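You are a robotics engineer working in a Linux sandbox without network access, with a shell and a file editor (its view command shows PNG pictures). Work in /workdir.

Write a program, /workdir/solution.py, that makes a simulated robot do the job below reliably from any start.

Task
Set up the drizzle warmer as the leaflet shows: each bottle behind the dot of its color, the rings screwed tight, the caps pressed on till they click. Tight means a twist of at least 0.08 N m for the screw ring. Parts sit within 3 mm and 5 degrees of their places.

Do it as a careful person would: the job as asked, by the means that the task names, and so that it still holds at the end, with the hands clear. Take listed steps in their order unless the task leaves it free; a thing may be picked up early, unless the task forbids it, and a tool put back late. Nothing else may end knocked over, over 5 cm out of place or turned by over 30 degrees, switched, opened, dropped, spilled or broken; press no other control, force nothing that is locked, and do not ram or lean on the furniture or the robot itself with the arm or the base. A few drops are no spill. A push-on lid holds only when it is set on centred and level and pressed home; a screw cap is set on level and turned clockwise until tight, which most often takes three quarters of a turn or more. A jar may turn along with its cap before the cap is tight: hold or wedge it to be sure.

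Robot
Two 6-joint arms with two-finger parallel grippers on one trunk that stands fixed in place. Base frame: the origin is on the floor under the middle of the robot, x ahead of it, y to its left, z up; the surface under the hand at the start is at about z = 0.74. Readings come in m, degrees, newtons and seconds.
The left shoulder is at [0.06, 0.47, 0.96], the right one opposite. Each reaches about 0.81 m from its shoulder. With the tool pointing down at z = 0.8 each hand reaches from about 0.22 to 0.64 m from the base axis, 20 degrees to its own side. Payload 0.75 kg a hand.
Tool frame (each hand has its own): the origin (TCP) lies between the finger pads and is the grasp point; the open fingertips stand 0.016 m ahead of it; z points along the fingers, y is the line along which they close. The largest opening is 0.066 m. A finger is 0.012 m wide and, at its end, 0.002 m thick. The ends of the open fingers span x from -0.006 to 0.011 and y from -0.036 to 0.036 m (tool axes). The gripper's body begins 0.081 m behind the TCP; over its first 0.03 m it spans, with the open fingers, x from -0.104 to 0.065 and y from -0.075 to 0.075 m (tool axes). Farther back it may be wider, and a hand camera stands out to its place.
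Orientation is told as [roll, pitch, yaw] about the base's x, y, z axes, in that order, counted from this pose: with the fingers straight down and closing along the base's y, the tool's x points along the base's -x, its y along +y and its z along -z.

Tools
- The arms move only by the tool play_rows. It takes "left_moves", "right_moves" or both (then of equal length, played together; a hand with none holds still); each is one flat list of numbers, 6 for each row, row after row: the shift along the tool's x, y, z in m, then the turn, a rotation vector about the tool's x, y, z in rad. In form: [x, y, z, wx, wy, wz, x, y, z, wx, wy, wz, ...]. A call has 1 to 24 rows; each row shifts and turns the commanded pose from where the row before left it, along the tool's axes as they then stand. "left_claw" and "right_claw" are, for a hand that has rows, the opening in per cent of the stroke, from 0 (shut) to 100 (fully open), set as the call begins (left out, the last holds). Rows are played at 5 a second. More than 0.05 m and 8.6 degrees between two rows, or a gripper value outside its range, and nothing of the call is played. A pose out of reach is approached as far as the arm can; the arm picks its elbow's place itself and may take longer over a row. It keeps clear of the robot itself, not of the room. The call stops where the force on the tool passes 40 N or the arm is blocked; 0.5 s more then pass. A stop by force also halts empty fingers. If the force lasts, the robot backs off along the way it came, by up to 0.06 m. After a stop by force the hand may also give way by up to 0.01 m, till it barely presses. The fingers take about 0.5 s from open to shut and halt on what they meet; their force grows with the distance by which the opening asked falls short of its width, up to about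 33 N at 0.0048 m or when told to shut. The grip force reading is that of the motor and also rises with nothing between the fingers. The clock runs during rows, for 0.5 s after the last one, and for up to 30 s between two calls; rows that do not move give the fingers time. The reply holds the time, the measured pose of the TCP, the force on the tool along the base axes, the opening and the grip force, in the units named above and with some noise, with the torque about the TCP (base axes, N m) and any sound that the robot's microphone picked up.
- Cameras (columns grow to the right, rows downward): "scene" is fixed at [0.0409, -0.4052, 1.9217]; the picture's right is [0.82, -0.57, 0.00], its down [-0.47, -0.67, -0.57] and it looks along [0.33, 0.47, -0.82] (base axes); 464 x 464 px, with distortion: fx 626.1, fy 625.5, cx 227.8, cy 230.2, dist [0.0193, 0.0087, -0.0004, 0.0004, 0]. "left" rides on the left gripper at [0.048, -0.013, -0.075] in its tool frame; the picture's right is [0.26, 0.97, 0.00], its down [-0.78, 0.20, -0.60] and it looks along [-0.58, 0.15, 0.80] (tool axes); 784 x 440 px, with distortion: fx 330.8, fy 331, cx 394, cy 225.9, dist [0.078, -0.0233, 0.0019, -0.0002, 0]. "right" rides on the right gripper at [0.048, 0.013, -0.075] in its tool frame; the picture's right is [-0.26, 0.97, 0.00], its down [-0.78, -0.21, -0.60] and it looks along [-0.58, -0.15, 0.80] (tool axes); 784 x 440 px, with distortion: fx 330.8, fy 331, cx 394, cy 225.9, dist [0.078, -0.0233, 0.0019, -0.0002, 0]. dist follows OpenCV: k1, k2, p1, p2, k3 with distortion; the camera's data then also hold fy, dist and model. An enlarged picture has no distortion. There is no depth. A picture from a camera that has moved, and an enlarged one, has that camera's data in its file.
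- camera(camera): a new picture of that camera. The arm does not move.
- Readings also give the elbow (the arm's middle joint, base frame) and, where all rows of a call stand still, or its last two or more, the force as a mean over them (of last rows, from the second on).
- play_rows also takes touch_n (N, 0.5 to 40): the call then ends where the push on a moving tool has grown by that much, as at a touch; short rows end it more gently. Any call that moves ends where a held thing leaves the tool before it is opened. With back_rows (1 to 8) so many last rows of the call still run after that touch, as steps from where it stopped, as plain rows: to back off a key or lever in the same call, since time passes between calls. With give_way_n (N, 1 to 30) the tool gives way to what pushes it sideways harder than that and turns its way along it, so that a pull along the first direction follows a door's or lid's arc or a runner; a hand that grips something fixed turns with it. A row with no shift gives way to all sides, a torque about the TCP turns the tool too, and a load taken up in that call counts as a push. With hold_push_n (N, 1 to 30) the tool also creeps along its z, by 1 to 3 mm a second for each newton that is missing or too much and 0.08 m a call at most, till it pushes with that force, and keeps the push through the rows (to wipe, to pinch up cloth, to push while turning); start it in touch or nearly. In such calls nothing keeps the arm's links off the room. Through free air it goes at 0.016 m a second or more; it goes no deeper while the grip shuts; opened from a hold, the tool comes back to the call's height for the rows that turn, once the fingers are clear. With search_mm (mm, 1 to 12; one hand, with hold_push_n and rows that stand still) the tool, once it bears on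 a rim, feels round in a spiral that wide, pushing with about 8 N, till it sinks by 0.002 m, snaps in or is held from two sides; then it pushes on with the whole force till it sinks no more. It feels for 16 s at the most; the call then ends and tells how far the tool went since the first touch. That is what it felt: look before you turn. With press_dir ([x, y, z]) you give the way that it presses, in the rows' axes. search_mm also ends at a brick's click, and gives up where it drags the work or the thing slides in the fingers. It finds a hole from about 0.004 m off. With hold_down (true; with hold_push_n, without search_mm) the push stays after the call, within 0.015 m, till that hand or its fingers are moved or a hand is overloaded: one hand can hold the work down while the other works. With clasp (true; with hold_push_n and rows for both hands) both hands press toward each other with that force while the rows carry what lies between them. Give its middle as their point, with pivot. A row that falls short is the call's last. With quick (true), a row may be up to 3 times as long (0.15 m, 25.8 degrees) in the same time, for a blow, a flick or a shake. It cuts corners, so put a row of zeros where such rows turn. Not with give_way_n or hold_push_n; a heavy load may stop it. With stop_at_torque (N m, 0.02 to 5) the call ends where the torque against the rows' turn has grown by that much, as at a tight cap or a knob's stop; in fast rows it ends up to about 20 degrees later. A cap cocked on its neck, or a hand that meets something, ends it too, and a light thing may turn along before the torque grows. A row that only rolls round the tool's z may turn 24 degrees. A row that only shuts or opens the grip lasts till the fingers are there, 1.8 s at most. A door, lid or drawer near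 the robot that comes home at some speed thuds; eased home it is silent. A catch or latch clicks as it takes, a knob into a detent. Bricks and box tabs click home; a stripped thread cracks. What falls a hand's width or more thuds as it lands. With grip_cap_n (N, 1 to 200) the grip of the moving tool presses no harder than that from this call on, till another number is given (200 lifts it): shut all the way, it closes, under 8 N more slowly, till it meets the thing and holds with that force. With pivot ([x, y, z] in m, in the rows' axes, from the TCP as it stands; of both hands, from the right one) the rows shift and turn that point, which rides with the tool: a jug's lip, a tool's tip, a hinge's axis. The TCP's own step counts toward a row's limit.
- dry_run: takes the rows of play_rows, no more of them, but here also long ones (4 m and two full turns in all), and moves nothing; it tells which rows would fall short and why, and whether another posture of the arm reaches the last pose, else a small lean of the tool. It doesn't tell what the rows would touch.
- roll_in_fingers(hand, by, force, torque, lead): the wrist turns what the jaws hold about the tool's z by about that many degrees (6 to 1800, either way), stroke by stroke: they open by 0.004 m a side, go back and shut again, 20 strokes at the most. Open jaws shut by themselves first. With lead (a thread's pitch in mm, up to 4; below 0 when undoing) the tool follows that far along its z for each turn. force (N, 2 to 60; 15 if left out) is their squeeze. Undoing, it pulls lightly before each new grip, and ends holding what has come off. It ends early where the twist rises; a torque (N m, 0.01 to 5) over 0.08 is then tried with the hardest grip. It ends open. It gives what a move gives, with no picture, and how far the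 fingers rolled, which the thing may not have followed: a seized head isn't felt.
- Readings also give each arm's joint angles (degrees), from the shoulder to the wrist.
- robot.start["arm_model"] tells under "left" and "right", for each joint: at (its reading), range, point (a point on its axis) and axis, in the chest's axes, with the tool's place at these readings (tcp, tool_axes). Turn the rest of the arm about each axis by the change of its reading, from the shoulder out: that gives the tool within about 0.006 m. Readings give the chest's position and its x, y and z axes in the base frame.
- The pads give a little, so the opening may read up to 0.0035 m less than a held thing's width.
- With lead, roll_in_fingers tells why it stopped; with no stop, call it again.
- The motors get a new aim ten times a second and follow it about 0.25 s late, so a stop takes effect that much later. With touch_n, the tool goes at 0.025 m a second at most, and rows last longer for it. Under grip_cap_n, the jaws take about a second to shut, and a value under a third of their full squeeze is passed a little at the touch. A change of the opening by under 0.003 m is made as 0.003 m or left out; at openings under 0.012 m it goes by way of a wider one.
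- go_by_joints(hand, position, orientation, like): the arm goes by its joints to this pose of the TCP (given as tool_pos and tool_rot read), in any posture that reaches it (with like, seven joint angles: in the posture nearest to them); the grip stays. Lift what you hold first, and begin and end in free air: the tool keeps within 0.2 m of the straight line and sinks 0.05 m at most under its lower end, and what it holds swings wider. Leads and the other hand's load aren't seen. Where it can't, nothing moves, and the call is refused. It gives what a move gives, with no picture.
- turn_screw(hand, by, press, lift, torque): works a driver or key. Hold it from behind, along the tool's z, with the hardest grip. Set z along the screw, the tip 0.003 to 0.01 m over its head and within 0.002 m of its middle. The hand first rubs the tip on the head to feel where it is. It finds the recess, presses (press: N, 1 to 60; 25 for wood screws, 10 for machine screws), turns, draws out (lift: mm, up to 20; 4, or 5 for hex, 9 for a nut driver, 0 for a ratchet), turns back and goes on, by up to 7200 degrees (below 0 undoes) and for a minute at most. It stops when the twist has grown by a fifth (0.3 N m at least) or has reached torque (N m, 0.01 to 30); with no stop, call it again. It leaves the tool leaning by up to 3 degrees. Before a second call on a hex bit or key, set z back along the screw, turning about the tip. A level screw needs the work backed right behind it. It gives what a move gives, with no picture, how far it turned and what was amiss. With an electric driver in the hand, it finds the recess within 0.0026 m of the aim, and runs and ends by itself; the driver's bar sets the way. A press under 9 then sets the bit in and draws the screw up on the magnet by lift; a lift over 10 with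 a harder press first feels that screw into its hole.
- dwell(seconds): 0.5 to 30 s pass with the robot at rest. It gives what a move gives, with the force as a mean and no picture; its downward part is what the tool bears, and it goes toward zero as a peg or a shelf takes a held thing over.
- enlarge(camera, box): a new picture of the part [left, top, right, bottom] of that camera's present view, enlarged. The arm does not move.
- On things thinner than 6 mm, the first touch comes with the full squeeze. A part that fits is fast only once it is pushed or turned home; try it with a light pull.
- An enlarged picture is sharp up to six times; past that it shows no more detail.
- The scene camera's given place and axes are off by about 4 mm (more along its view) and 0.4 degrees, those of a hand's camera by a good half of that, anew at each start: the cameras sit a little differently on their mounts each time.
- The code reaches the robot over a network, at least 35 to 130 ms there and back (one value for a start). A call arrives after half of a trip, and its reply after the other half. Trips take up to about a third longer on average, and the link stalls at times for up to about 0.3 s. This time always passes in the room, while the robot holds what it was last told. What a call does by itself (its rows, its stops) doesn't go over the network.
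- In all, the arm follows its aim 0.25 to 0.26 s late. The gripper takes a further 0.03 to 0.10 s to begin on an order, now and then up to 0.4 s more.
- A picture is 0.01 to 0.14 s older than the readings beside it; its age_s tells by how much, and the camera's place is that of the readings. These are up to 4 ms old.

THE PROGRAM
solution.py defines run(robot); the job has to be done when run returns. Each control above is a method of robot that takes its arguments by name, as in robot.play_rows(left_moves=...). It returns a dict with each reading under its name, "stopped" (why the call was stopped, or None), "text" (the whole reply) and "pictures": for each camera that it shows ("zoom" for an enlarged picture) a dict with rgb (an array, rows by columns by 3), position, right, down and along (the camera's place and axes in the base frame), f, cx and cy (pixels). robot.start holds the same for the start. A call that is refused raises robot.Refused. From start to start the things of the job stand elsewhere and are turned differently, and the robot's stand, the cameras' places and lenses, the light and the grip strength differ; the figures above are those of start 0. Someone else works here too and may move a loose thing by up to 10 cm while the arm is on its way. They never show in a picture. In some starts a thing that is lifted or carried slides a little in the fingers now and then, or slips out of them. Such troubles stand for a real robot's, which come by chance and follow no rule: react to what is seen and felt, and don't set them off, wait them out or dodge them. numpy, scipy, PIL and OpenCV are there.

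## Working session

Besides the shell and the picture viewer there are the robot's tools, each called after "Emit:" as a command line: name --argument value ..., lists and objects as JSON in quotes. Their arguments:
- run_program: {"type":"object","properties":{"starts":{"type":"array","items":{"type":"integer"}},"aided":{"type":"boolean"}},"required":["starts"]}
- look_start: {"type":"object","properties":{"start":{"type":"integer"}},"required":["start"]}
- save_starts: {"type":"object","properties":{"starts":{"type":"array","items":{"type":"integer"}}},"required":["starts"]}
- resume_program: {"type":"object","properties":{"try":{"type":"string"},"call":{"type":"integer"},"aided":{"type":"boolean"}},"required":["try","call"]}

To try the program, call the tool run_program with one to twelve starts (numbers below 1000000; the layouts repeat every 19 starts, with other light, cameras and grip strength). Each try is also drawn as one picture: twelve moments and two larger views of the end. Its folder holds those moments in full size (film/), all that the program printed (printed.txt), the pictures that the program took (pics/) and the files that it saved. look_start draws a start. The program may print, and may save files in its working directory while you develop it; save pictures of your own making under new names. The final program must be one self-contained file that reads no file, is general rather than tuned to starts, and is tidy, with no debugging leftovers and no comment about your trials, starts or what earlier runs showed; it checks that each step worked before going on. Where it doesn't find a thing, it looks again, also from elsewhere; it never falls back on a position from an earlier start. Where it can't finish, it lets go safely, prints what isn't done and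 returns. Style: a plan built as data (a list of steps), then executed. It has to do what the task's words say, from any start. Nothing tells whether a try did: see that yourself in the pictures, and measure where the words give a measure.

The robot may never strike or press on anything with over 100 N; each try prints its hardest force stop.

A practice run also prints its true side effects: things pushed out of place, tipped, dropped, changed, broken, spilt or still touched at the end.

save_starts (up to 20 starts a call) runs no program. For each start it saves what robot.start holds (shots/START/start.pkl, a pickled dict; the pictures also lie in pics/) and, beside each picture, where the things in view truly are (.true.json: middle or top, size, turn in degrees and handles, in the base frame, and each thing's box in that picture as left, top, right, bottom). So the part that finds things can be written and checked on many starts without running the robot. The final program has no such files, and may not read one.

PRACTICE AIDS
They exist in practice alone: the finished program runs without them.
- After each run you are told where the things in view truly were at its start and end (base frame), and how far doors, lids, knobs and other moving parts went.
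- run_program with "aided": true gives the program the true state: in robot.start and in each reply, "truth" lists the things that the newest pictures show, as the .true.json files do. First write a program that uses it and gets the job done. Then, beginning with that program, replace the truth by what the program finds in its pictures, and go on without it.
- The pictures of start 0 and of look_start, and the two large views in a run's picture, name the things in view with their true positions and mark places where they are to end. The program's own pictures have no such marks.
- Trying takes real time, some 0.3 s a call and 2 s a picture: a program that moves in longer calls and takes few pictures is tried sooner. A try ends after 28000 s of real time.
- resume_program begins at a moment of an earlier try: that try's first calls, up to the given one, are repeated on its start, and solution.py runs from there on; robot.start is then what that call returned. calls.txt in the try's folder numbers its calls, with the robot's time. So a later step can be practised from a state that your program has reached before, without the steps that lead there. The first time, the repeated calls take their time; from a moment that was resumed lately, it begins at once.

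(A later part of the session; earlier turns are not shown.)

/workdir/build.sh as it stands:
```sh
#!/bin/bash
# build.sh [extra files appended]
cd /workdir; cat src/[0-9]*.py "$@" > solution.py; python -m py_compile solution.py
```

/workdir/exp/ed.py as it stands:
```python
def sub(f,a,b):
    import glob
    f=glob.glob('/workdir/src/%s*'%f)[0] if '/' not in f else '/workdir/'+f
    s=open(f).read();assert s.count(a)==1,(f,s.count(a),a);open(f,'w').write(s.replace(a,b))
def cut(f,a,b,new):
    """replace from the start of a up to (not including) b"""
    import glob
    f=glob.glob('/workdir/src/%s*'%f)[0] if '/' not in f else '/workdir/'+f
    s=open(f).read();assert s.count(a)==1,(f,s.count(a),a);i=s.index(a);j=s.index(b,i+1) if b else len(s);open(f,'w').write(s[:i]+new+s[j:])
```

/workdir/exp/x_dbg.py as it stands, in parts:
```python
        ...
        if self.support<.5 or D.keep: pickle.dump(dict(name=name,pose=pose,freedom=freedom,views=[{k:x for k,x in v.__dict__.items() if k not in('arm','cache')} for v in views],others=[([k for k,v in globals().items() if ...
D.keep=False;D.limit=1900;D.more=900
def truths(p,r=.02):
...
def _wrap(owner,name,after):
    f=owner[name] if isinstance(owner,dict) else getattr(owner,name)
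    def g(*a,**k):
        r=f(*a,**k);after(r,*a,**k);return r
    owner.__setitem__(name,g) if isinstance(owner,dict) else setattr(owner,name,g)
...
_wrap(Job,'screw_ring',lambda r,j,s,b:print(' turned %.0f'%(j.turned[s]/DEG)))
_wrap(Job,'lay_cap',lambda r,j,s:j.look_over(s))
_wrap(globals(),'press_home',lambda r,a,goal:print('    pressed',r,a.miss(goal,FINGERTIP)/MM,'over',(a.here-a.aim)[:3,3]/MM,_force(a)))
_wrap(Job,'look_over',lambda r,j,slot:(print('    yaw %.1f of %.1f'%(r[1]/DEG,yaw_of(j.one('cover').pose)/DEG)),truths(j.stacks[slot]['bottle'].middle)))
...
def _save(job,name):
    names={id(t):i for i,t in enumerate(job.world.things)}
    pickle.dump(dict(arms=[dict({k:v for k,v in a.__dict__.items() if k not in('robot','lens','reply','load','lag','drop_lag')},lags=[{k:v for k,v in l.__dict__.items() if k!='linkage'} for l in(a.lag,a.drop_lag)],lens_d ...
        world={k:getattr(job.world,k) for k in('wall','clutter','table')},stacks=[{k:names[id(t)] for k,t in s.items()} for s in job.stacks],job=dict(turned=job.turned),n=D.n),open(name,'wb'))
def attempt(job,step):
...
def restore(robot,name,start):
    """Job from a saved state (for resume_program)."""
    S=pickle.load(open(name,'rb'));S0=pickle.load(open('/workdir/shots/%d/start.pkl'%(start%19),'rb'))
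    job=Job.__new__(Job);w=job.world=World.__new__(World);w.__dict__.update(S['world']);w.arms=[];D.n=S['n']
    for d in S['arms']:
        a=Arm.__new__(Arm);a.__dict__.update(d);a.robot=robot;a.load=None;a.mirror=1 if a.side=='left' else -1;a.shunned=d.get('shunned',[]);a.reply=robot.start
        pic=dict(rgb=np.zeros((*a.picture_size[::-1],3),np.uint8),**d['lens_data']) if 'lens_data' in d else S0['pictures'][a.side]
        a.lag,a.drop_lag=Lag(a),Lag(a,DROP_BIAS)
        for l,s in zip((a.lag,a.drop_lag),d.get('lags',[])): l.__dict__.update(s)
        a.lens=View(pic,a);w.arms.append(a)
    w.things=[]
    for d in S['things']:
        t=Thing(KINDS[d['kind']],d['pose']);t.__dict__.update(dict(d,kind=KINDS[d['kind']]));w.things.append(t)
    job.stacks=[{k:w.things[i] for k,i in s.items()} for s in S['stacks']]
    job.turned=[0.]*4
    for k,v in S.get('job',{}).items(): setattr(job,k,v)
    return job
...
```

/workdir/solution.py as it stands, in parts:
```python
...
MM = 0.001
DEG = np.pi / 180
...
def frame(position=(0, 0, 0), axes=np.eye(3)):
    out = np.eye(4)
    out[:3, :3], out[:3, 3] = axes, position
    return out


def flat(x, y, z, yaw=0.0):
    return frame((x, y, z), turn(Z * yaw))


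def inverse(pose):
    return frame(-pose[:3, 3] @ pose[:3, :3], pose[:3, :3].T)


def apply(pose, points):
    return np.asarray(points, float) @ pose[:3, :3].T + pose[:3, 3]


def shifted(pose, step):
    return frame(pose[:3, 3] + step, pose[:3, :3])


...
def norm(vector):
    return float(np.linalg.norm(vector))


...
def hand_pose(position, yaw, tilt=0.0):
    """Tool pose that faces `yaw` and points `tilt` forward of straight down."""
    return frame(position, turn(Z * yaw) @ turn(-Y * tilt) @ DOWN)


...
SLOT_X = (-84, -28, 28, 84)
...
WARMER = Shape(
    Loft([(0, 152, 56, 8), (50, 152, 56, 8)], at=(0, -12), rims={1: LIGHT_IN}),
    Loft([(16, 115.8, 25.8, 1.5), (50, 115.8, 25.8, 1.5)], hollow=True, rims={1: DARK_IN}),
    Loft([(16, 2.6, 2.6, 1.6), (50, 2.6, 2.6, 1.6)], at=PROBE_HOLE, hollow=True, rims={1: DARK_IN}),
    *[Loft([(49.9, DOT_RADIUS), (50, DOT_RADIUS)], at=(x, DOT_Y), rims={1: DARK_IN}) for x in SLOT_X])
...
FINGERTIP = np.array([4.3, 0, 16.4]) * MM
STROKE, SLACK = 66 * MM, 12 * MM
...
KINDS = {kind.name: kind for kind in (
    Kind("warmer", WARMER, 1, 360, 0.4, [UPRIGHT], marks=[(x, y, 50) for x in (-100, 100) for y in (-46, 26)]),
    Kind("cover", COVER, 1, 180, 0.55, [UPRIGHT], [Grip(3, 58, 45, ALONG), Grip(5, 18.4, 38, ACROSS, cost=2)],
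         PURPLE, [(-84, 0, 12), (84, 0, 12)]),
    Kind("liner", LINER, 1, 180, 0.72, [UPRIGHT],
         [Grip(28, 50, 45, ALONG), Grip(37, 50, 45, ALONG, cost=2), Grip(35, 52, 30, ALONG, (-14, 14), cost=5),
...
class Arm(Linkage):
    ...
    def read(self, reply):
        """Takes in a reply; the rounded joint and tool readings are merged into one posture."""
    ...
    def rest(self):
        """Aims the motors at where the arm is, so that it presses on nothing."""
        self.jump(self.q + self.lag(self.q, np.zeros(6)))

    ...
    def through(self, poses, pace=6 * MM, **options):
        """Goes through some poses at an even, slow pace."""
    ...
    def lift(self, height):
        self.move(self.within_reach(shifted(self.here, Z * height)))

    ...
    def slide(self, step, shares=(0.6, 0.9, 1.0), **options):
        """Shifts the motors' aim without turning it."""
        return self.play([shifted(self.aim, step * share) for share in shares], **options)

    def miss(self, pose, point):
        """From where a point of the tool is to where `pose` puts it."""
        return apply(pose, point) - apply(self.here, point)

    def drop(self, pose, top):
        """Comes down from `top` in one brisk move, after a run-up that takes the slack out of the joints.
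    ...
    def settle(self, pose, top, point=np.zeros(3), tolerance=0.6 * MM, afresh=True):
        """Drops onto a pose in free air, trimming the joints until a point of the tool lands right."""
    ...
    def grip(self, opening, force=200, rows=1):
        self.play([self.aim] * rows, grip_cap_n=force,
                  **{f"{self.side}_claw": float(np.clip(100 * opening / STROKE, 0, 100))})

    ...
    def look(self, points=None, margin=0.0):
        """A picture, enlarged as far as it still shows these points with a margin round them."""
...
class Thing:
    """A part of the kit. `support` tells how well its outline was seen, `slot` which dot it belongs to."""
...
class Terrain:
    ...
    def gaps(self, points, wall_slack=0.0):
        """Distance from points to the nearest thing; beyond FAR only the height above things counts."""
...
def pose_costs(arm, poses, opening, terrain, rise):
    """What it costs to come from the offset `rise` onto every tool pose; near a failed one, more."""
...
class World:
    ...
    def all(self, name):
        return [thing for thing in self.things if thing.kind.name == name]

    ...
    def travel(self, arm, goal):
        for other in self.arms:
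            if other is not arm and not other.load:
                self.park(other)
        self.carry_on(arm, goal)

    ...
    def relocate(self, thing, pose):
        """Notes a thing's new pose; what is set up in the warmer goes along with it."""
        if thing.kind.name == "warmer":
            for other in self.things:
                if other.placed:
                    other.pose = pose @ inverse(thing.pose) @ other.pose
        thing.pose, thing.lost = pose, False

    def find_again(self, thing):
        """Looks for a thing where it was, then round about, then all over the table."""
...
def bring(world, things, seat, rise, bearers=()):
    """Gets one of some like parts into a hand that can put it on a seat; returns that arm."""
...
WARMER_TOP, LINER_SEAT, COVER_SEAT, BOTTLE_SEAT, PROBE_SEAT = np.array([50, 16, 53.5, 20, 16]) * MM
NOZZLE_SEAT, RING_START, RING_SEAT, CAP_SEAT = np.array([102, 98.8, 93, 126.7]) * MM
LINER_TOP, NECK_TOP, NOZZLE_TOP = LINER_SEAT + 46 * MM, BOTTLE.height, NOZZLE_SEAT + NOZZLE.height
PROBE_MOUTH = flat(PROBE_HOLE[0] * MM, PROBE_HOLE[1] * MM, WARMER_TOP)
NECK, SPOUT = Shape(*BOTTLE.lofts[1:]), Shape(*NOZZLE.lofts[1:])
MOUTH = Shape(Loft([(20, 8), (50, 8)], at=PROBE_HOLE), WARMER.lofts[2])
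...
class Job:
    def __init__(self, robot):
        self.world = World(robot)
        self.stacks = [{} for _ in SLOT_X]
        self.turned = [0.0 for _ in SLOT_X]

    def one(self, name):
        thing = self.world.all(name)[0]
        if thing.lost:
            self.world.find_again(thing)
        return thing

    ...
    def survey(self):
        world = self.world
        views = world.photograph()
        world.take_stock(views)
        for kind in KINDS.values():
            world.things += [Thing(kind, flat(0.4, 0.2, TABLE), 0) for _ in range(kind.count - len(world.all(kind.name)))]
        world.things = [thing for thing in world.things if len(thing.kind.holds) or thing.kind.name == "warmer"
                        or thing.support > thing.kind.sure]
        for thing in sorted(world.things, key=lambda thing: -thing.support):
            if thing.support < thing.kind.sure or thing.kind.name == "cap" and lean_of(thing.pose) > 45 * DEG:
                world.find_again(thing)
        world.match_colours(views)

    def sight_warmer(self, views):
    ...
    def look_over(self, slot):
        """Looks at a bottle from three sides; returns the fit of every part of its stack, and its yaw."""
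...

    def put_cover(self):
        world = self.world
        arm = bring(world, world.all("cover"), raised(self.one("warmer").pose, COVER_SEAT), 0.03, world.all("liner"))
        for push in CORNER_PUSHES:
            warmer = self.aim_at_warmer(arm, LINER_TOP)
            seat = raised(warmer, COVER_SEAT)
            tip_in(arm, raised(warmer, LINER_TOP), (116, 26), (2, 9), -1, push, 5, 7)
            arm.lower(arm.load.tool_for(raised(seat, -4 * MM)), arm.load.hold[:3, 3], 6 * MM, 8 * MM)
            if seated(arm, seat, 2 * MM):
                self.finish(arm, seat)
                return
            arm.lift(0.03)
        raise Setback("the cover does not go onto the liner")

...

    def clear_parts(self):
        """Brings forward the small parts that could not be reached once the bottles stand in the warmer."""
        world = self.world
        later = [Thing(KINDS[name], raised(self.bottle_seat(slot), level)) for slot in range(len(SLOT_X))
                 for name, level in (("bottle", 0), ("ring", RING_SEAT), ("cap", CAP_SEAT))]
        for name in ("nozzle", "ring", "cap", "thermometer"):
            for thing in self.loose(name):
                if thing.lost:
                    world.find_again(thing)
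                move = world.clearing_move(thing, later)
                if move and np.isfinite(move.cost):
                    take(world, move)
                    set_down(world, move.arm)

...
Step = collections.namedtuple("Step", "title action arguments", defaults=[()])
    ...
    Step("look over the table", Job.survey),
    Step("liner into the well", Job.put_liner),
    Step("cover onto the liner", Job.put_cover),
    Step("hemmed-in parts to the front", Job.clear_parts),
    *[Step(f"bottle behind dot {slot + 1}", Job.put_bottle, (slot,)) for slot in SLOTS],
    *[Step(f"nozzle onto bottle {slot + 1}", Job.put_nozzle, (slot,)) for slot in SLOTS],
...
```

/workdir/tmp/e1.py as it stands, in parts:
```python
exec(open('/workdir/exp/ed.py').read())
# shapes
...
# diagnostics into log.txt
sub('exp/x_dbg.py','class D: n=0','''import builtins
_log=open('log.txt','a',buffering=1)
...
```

```bash
cd /workdir && python - <<'EOF'
exec(open('/workdir/exp/ed.py').read())
cut('70','    def put_cover(self):','        world = self.world\n        arm = bring(world, world.all("cover")','''    def draw_warmer_near(self):
        """If the warmer's far end is hard to reach, two fingers in the liner pull it a little nearer."""
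        world, arm, warmer = self.world, self.world.arms[0], self.one("warmer")
        if self.drawn or norm(((warmer.pose @ PROBE_MOUTH)[:3, 3] - arm.shoulder)[:2]) < EASY_REACH:
            return
        terrain = world.terrain([warmer, *world.all("liner")])
        hooks = np.array([hand_pose(HOOK, 90 * DEG, tilt * DEG) @ frame(-FINGERTIP) for tilt in range(0, 45, 3)])
        costs = pose_costs(arm, warmer.pose @ hooks, STROKE, terrain, Z * 0.04)
        if not np.isfinite(costs.min()) or terrain.gaps(apply(warmer.pose @ PULL, WARMER.surface)).min() < 3 * MM:
            return
        hook = hooks[costs.argmin()]
        arm.grip(STROKE)
        world.travel(arm, shifted(warmer.pose @ hook, Z * 0.09))
        start = self.sight_warmer([arm.look()])
        arm.settle(shifted(start @ hook, Z * 0.025), shifted(start @ hook, Z * 0.04), FINGERTIP, 1.5 * MM)
        arm.drop(start @ hook, shifted(start @ hook, Z * 0.03))
        self.drawn = warmer.lost = True
        arm.through([start @ PULL @ hook], 3 * MM)
        for _ in range(3):
            arm.slide(np.clip(arm.miss(start @ PULL @ hook, FINGERTIP), -5 * MM, 5 * MM))
        arm.rest()
        arm.lift(0.05)
        world.relocate(warmer, arm.here @ inverse(hook))
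        world.find_again(warmer)

    def put_cover(self):
''')
sub('70','''        self.turned = [0.0 for _ in SLOT_X]
''','''        self.turned = [0.0 for _ in SLOT_X]
        self.drawn = False
''')
sub('70','NECK, SPOUT =','''# Beyond EASY_REACH the warmer is hooked at HOOK and shifted by PULL, both in its own frame.
EASY_REACH, HOOK, PULL = 0.67, np.array([55, 0, 44]) * MM, flat(0, -44 * MM, 0, -9 * DEG)
NECK, SPOUT =''')
cut('70','    def clear_parts(self):','        for name in ("nozzle", "ring", "cap", "thermometer"):','''    def clear_parts(self, *coming):
        """Brings forward the small parts that could not be reached once the `coming` ones are in place."""
        world, warmer = self.world, self.one("warmer").pose
        later = [Thing(KINDS[name], warmer @ flat(x * MM, 0, level)) for name in coming for x, level in SEATS[name]]
''')
sub('70','LINER_TOP, NECK_TOP','''SEATS = {"cover": [(0, COVER_SEAT)], "bottle": [(x, BOTTLE_SEAT) for x in SLOT_X],
         "cap": [(x, BOTTLE_SEAT + CAP_SEAT) for x in SLOT_X], "ring": [(x, BOTTLE_SEAT + RING_SEAT) for x in SLOT_X]}
LINER_TOP, NECK_TOP''')
cut('90','    Step("liner into the well"','    *[Step(f"bottle behind','''    Step("parts behind the warmer to the front", Job.clear_parts, ("cover",)),
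    Step("liner into the well", Job.put_liner),
    Step("warmer within reach", Job.draw_warmer_near),
    Step("cover onto the liner", Job.put_cover),
    Step("parts behind the bottles to the front", Job.clear_parts, ("bottle", "ring", "cap")),
''')
sub('exp/x_dbg.py',"job.turned=[0.]*4","job.turned=[0.]*4;job.drawn=False")
sub('exp/x_dbg.py',"job=dict(turned=job.turned)","job=dict(turned=job.turned,drawn=job.drawn)")
sub('exp/x_dbg.py',"_wrap(Job,'lay_cap',lambda r,j,s:j.look_over(s))\n","")
sub('exp/x_dbg.py',"D.limit=1900","D.limit=2200")
EOF
./build.sh exp/x_dbg.py; python -m pyflakes solution.py 2>/dev/null | head; cat exp/sum.sh; cat exp/odd.py
```

```text
#!/bin/bash
# sum.sh RUN : setbacks and oddities per start
for d in $(ls -d /workdir/runs/$1_start* | sort -V); do f=$d/log.txt; [ -f $f ] || f=$d/printed.txt
echo "# ${d##*/}: $(grep -v '^ \|^==\|^Not done' $f | cut -c1-110 | sed 's/^[a-z0-9 -]*: //' | uniq -c | sed 's/^ *1 //; s/^ *//' | tr '\n' ';' | cut -c1-${2:-600})"; done
import re,sys,glob,os
for d in sorted(glob.glob('/workdir/runs/%s_start*'%sys.argv[1]),key=lambda d:int(d.split('start')[1])):
    if len(sys.argv)>2 and d.split('start')[1] not in sys.argv[2:]: continue
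    f=d+'/log.txt' if os.path.exists(d+'/log.txt') else d+'/printed.txt';L=open(f).read().split('\n');step='';out=[];n={}
    for l in L:
        if l.startswith('=='): step=l.split()[1];call=l.split('call ')[1].split()[0];n={};continue
        m=re.match(r'\s+(f\d+) (\w+) (\w+) sup (\S+) sh \S+ d \[(.*?)\] \[(.*?)\]',l)
        if m:
            t,r=[[float(x) for x in m[k].split()] for k in(5,6)]
            if m[3]=='liner' or step=='20' and len(sys.argv)==2: continue
            if float(m[4])<.45 or max(map(abs,t))>3 or max(map(abs,r[:2]))>4: out.append('%s:%s %s %s %s %s %s'%(step,m[1],m[2],m[3],m[4],[round(x) for x in t],[round(x) for x in r]))
        for k in('set_on','tip_in'):
            if l.strip().startswith(k):
                n[k]=n.get(k,0)+1
                if n[k]>1 and step!='1': out.append('%s:%s#%d'%(step,k,n[k]))
        if 'pressed False' in l or 'stopped' in l and step!='1': out.append(step+':'+l.strip()[:60])
        if l.startswith('    yaw') and abs(float(l.split()[1]))>3: out.append(step+':'+l.strip())
    print('#',d.split('_')[-1],'; '.join(out).replace(', ',','))
```

```bash
cd /workdir && ls && wc -l src/*.py exp/x_dbg.py && cat build.sh && cat exp/sum.sh && cat exp/odd.py
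```

```text
__pycache__
build.sh
exp
pics
runs
shots
solution.py
src
start0
tmp
    27 src/00_head.py
    84 src/10_geom.py
    75 src/20_kin.py
   106 src/25_view.py
   258 src/26_shape.py
   159 src/27_parts.py
   293 src/30_arm.py
   162 src/40_calib.py
   109 src/45_map.py
   159 src/46_find.py
    91 src/50_terrain.py
    90 src/55_route.py
   313 src/60_world.py
   155 src/65_handling.py
   533 src/70_job.py
    57 src/90_run.py
   137 exp/x_dbg.py
  2808 total
#!/bin/bash
# build.sh [extra files appended]
cd /workdir; cat src/[0-9]*.py "$@" > solution.py; python -m py_compile solution.py
#!/bin/bash
# sum.sh RUN : setbacks and oddities per start
for d in $(ls -d /workdir/runs/$1_start* | sort -V); do f=$d/log.txt; [ -f $f ] || f=$d/printed.txt
echo "# ${d##*/}: $(grep -v '^ \|^==\|^Not done' $f | cut -c1-110 | sed 's/^[a-z0-9 -]*: //' | uniq -c | sed 's/^ *1 //; s/^ *//' | tr '\n' ';' | cut -c1-${2:-600})"; done
import re,sys,glob,os
for d in sorted(glob.glob('/workdir/runs/%s_start*'%sys.argv[1]),key=lambda d:int(d.split('start')[1])):
    if len(sys.argv)>2 and d.split('start')[1] not in sys.argv[2:]: continue
    f=d+'/log.txt' if os.path.exists(d+'/log.txt') else d+'/printed.txt';L=open(f).read().split('\n');step='';out=[];n={}
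    for l in L:
        if l.startswith('=='): step=l.split()[1];call=l.split('call ')[1].split()[0];n={};continue
        m=re.match(r'\s+(f\d+) (\w+) (\w+) sup (\S+) sh \S+ d \[(.*?)\] \[(.*?)\]',l)
        if m:
            t,r=[[float(x) for x in m[k].split()] for k in(5,6)]
            if m[3]=='liner' or step=='20' and len(sys.argv)==2: continue
            if float(m[4])<.45 or max(map(abs,t))>3 or max(map(abs,r[:2]))>4: out.append('%s:%s %s %s %s %s %s'%(step,m[1],m[2],m[3],m[4],[round(x) for x in t],[round(x) for x in r]))
        for k in('set_on','tip_in'):
            if l.strip().startswith(k):
                n[k]=n.get(k,0)+1
                if n[k]>1 and step!='1': out.append('%s:%s#%d'%(step,k,n[k]))
        if 'pressed False' in l or 'stopped' in l and step!='1': out.append(step+':'+l.strip()[:60])
        if l.startswith('    yaw') and abs(float(l.split()[1]))>3: out.append(step+':'+l.strip())
    print('#',d.split('_')[-1],'; '.join(out).replace(', ',','))
```

```bash
cd /workdir && cat exp/x_dbg.py
```

```text
# ======== development diagnostics (not part of the final program) ========
import pickle, time, traceback
np.set_printoptions(precision=1,suppress=True,linewidth=220,floatmode='fixed',sign=' ')
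import builtins
_log=open('log.txt','a',buffering=1)
def print(*a,**k): builtins.print(*a,**k,file=_log)
traceback.print_exc=lambda: print(traceback.format_exc())
class D: n=0;calls=0;truth={};job=None;pics=0;step='';heard=[];robot=None;clock=0
def _draw(fit,label):
    for o in fit.outlines[:2]:
        im=o.view.rgb.copy();gap,clear=o.nearest_edges(3);near=np.hypot(.7,.1*MM*o.view.scale(fit.pose[:3,3]))
        for s,g,c in zip(o.spots,gap,clear): cv2.circle(im,tuple((s*8).round().astype(int).tolist()),10,(0,255,0) if abs(g)<1.5*near and c>.4 else (255,0,0),-1,cv2.LINE_AA,3)
        cv2.putText(im,'%d %s %.2f'%(D.n,label,fit.support),(4,20),0,.7,(255,255,0),2)
        cv2.imwrite('f%03d_%s%s.jpg'%(D.n,label,'' if o is fit.outlines[0] else '_b'),im[...,::-1],[1,85])
_Fit=Fit
class Fit(_Fit):
    def __init__(self,shape,pose,views,freedom,others=(),coarse=True):
        import sys;who=sys._getframe(1).f_code.co_name;_Fit.__init__(self,shape,pose,views,freedom,others,coarse)
        if who in('find','landmark_tracks','take_stock','sight_fingers'): return
        D.n+=1;name=[k for k,v in globals().items() if v is shape][0].lower();d=difference(self.pose,pose)
        print('    f%d %s %s sup %.2f sh %.2f d'%(D.n,who,name,self.support,self.share),d[:3]/MM,d[3:]/DEG);_draw(self,who+'_'+name)
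        if self.support<.5 or D.keep: pickle.dump(dict(name=name,pose=pose,freedom=freedom,views=[{k:x for k,x in v.__dict__.items() if k not in('arm','cache')} for v in views],others=[([k for k,v in globals().items() if v is s][0],p) for s,p in others]),open('f%03d.pkl'%D.n,'wb'))
D.keep=False;D.limit=2200;D.more=900
def truths(p,r=.02):
    for t in D.truth or []:
        m=t.get('centre')
        if m is not None and norm(np.array(m[:2])-p[:2])<r: print('      TRUE',t['name'],t['centre'],t['yaw'],t['tilt'])
def _wrap(owner,name,after):
    f=owner[name] if isinstance(owner,dict) else getattr(owner,name)
    def g(*a,**k):
        r=f(*a,**k);after(r,*a,**k);return r
    owner.__setitem__(name,g) if isinstance(owner,dict) else setattr(owner,name,g)
def _note(a): return [l[:200] for l in a.reply['text'].split('\n') if not l.strip().startswith(('left_','right_','chest','clock'))]
def _force(a): return np.array(a.reply[a.side+'_wrist_force'])
def _read(r,a,reply):
    if reply is a.robot.start: return
    D.calls+=1;D.clock=reply['clock'];extra=[l for l in reply['text'].split('\n') if 'heard' in l]
    if (reply['stopped'] and 'torque' not in reply['stopped']) or extra: print('    !',D.robot.n,a.side,(reply['stopped'] or '')[:90],*extra)
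_wrap(Arm,'read',_read)
_wrap(Arm,'settle',lambda r,a,pose,top,point=np.zeros(3),tolerance=.6*MM,afresh=True:norm(a.miss(pose,point))>tolerance and print('    settle left',a.miss(pose,point)/MM))
_wrap(Arm,'drop',lambda r,a,pose,top:norm(a.miss(pose,FINGERTIP))>4*MM and print('    drop miss',a.miss(pose,FINGERTIP)/MM))
_wrap(Arm,'lower',lambda r,a,pose,point=np.zeros(3),*x,**k:print('    lower miss',a.miss(pose,point)/MM,'F',_force(a)))
_take=take
def take(w,m):
    print('  take',m.thing.kind.name,m.arm.side,m.thing.middle/MM,'lean %.0f pitch %.0f'%(lean_of(m.thing.pose)/DEG,m.hold.pitch/DEG),'*'*(m.hold.grip.cost>0),'cost %.1f'%m.cost,'->',m.station[:3,3]/MM if m.station is not None else 'seat','call',D.robot.n)
    try: _take(w,m)
    except Setback: print('    opening %.1f'%(m.arm.opening/MM));raise
    print('    took %.1f'%(m.arm.opening/MM),'off',(m.arm.load.hold-inverse(m.final.tool))[:3,3]/MM)
_wrap(globals(),'set_on',lambda r,a,pose,deep,att:print('    set_on',(a.load.thing.pose-pose)[:3,3]/MM,'F',_force(a)))
_wrap(globals(),'tip_in',lambda r,a,rim,*x:print('    tip_in',difference(a.load.thing.pose,rim)[:3]/MM,difference(a.load.thing.pose,rim)[3:]/DEG,'F',_force(a)))
def _turned(r,j,poses,*s,**k):
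    a=j.world.arms[0];e=a.miss(poses[-1],Z*.011)/MM
    print(' %d%s:%.2f'%(len(poses),'s'*len(k),a.twist),e if norm(e)>2 else '',end='' if r else 'STOP')
_wrap(Job,'turn_through',_turned)
_wrap(Job,'screw_ring',lambda r,j,s,b:print(' turned %.0f'%(j.turned[s]/DEG)))
_wrap(globals(),'press_home',lambda r,a,goal:print('    pressed',r,a.miss(goal,FINGERTIP)/MM,'over',(a.here-a.aim)[:3,3]/MM,_force(a)))
_wrap(Job,'look_over',lambda r,j,slot:(print('    yaw %.1f of %.1f'%(r[1]/DEG,yaw_of(j.one('cover').pose)/DEG)),truths(j.stacks[slot]['bottle'].middle)))
def _keep(views,name): pickle.dump(dict(views=[dict({k:x for k,x in v.__dict__.items() if k not in('arm','cache')},tint=v.arm.table_tint) for v in views],truth=D.truth),open(name,'wb'))
_wrap(World,'examine',lambda r,*a,**k:setattr(D,'views',r))
_wrap(World,'inspect',lambda r,w,t,p:r or _keep(D.views,'inspect_%d.pkl'%D.robot.n))
_wrap(World,'inspect',lambda r,w,t,p:print('  inspect',t.kind.name,p/MM,r,t.middle/MM,'lean %.0f'%(lean_of(t.pose)/DEG)))
_wrap(World,'take_stock',lambda r,w,v:print('  stock',' '.join('%s%d'%(t.kind.name[:3],t.support*100) for t in w.things),'wall %.3f'%w.wall))
_wrap(Search,'find',lambda r,s,k,*a:s.grid is not AREA and print('    find',k.name,[(round(t.support,2),round(lean_of(t.pose)/DEG)) for t in r]))
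import fcntl,ctypes,gc,resource
def _locked(owner,name):
    f=getattr(owner,name)
    def g(*a,**k):
        if D.lock: return f(*a,**k)
        D.lock=open('/workdir/tmp/heavy.lock');fcntl.flock(D.lock,fcntl.LOCK_EX)
        try: return f(*a,**k)
        finally:
            for v in a[1]: v.cache.clear()
            edge_directions.cache_clear();gc.collect();ctypes.CDLL('libc.so.6').malloc_trim(0);D.lock.close();D.lock=None
    setattr(owner,name,g)
D.lock=None;_locked(World,'take_stock');cv2.setNumThreads(1)
_attempt=attempt
def _save(job,name):
    names={id(t):i for i,t in enumerate(job.world.things)}
    pickle.dump(dict(arms=[dict({k:v for k,v in a.__dict__.items() if k not in('robot','lens','reply','load','lag','drop_lag')},lags=[{k:v for k,v in l.__dict__.items() if k!='linkage'} for l in(a.lag,a.drop_lag)],lens_data=dict(f=a.lens.focal[0],fy=a.lens.focal[1],cx=a.lens.centre[0],cy=a.lens.centre[1],dist=a.lens.bend)) for a in job.world.arms],things=[dict(t.__dict__,kind=t.kind.name) for t in job.world.things],
        world={k:getattr(job.world,k) for k in('wall','clutter','table')},stacks=[{k:names[id(t)] for k,t in s.items()} for s in job.stacks],job=dict(turned=job.turned,drawn=job.drawn),n=D.n),open(name,'wb'))
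def attempt(job,step):
    def action(*a):
        try: step.action(*a)
        except Setback: raise
        except Exception: traceback.print_exc();raise
    return _attempt(job,step._replace(action=action))
class Limit(BaseException): pass
class Counter:
    def __init__(s,r): s.r=r;s.n=0;s.start=r.start;s.Refused=r.Refused
    def __getattr__(s,k):
        f=getattr(s.r,k)
        def g(**a):
            s.n+=1
            try: r=f(**a)
            except s.Refused as e: print('    REFUSED',k,str(e)[:200]);raise
            if r.get('truth'): D.truth=r['truth']
            if s.n>D.limit: raise Limit('call limit')
            return r
        return g
_run=run
def run(robot):
    D.robot=Counter(robot);t=time.time()
    try: _run(D.robot)
    except BaseException: traceback.print_exc()
    print('calls',D.robot.n,'clock',D.clock,'real %.0f'%(time.time()-t));builtins.print(open('log.txt').read().split('\n')[-3][:150])
def restore(robot,name,start):
    """Job from a saved state (for resume_program)."""
    S=pickle.load(open(name,'rb'));S0=pickle.load(open('/workdir/shots/%d/start.pkl'%(start%19),'rb'))
    job=Job.__new__(Job);w=job.world=World.__new__(World);w.__dict__.update(S['world']);w.arms=[];D.n=S['n']
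    for d in S['arms']:
        a=Arm.__new__(Arm);a.__dict__.update(d);a.robot=robot;a.load=None;a.mirror=1 if a.side=='left' else -1;a.shunned=d.get('shunned',[]);a.reply=robot.start
        pic=dict(rgb=np.zeros((*a.picture_size[::-1],3),np.uint8),**d['lens_data']) if 'lens_data' in d else S0['pictures'][a.side]
        a.lag,a.drop_lag=Lag(a),Lag(a,DROP_BIAS)
        for l,s in zip((a.lag,a.drop_lag),d.get('lags',[])): l.__dict__.update(s)
        a.lens=View(pic,a);w.arms.append(a)
    w.things=[]
    for d in S['things']:
        t=Thing(KINDS[d['kind']],d['pose']);t.__dict__.update(dict(d,kind=KINDS[d['kind']]));w.things.append(t)
    job.stacks=[{k:w.things[i] for k,i in s.items()} for s in S['stacks']]
    job.turned=[0.]*4;job.drawn=False
    for k,v in S.get('job',{}).items(): setattr(job,k,v)
    return job
def resumed(folder,call,first,last=99):
    """Makes run() carry on with PLAN[first:last] from a saved state."""
    global run
    def run(robot):
        global Job
        D.robot=Counter(robot);D.robot.n=call;D.limit=call+D.more;t=time.time()
        job=restore(D.robot,'/workdir/runs/%s/state_%d.pkl'%(folder,call),int(folder.split('start')[1]))
        try:
            if callable(first): first(job)
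            else: work_off(job,PLAN[first:last])
        except BaseException: traceback.print_exc()
        print('calls',D.robot.n,'clock',D.clock,'real %.0f'%(time.time()-t))
```

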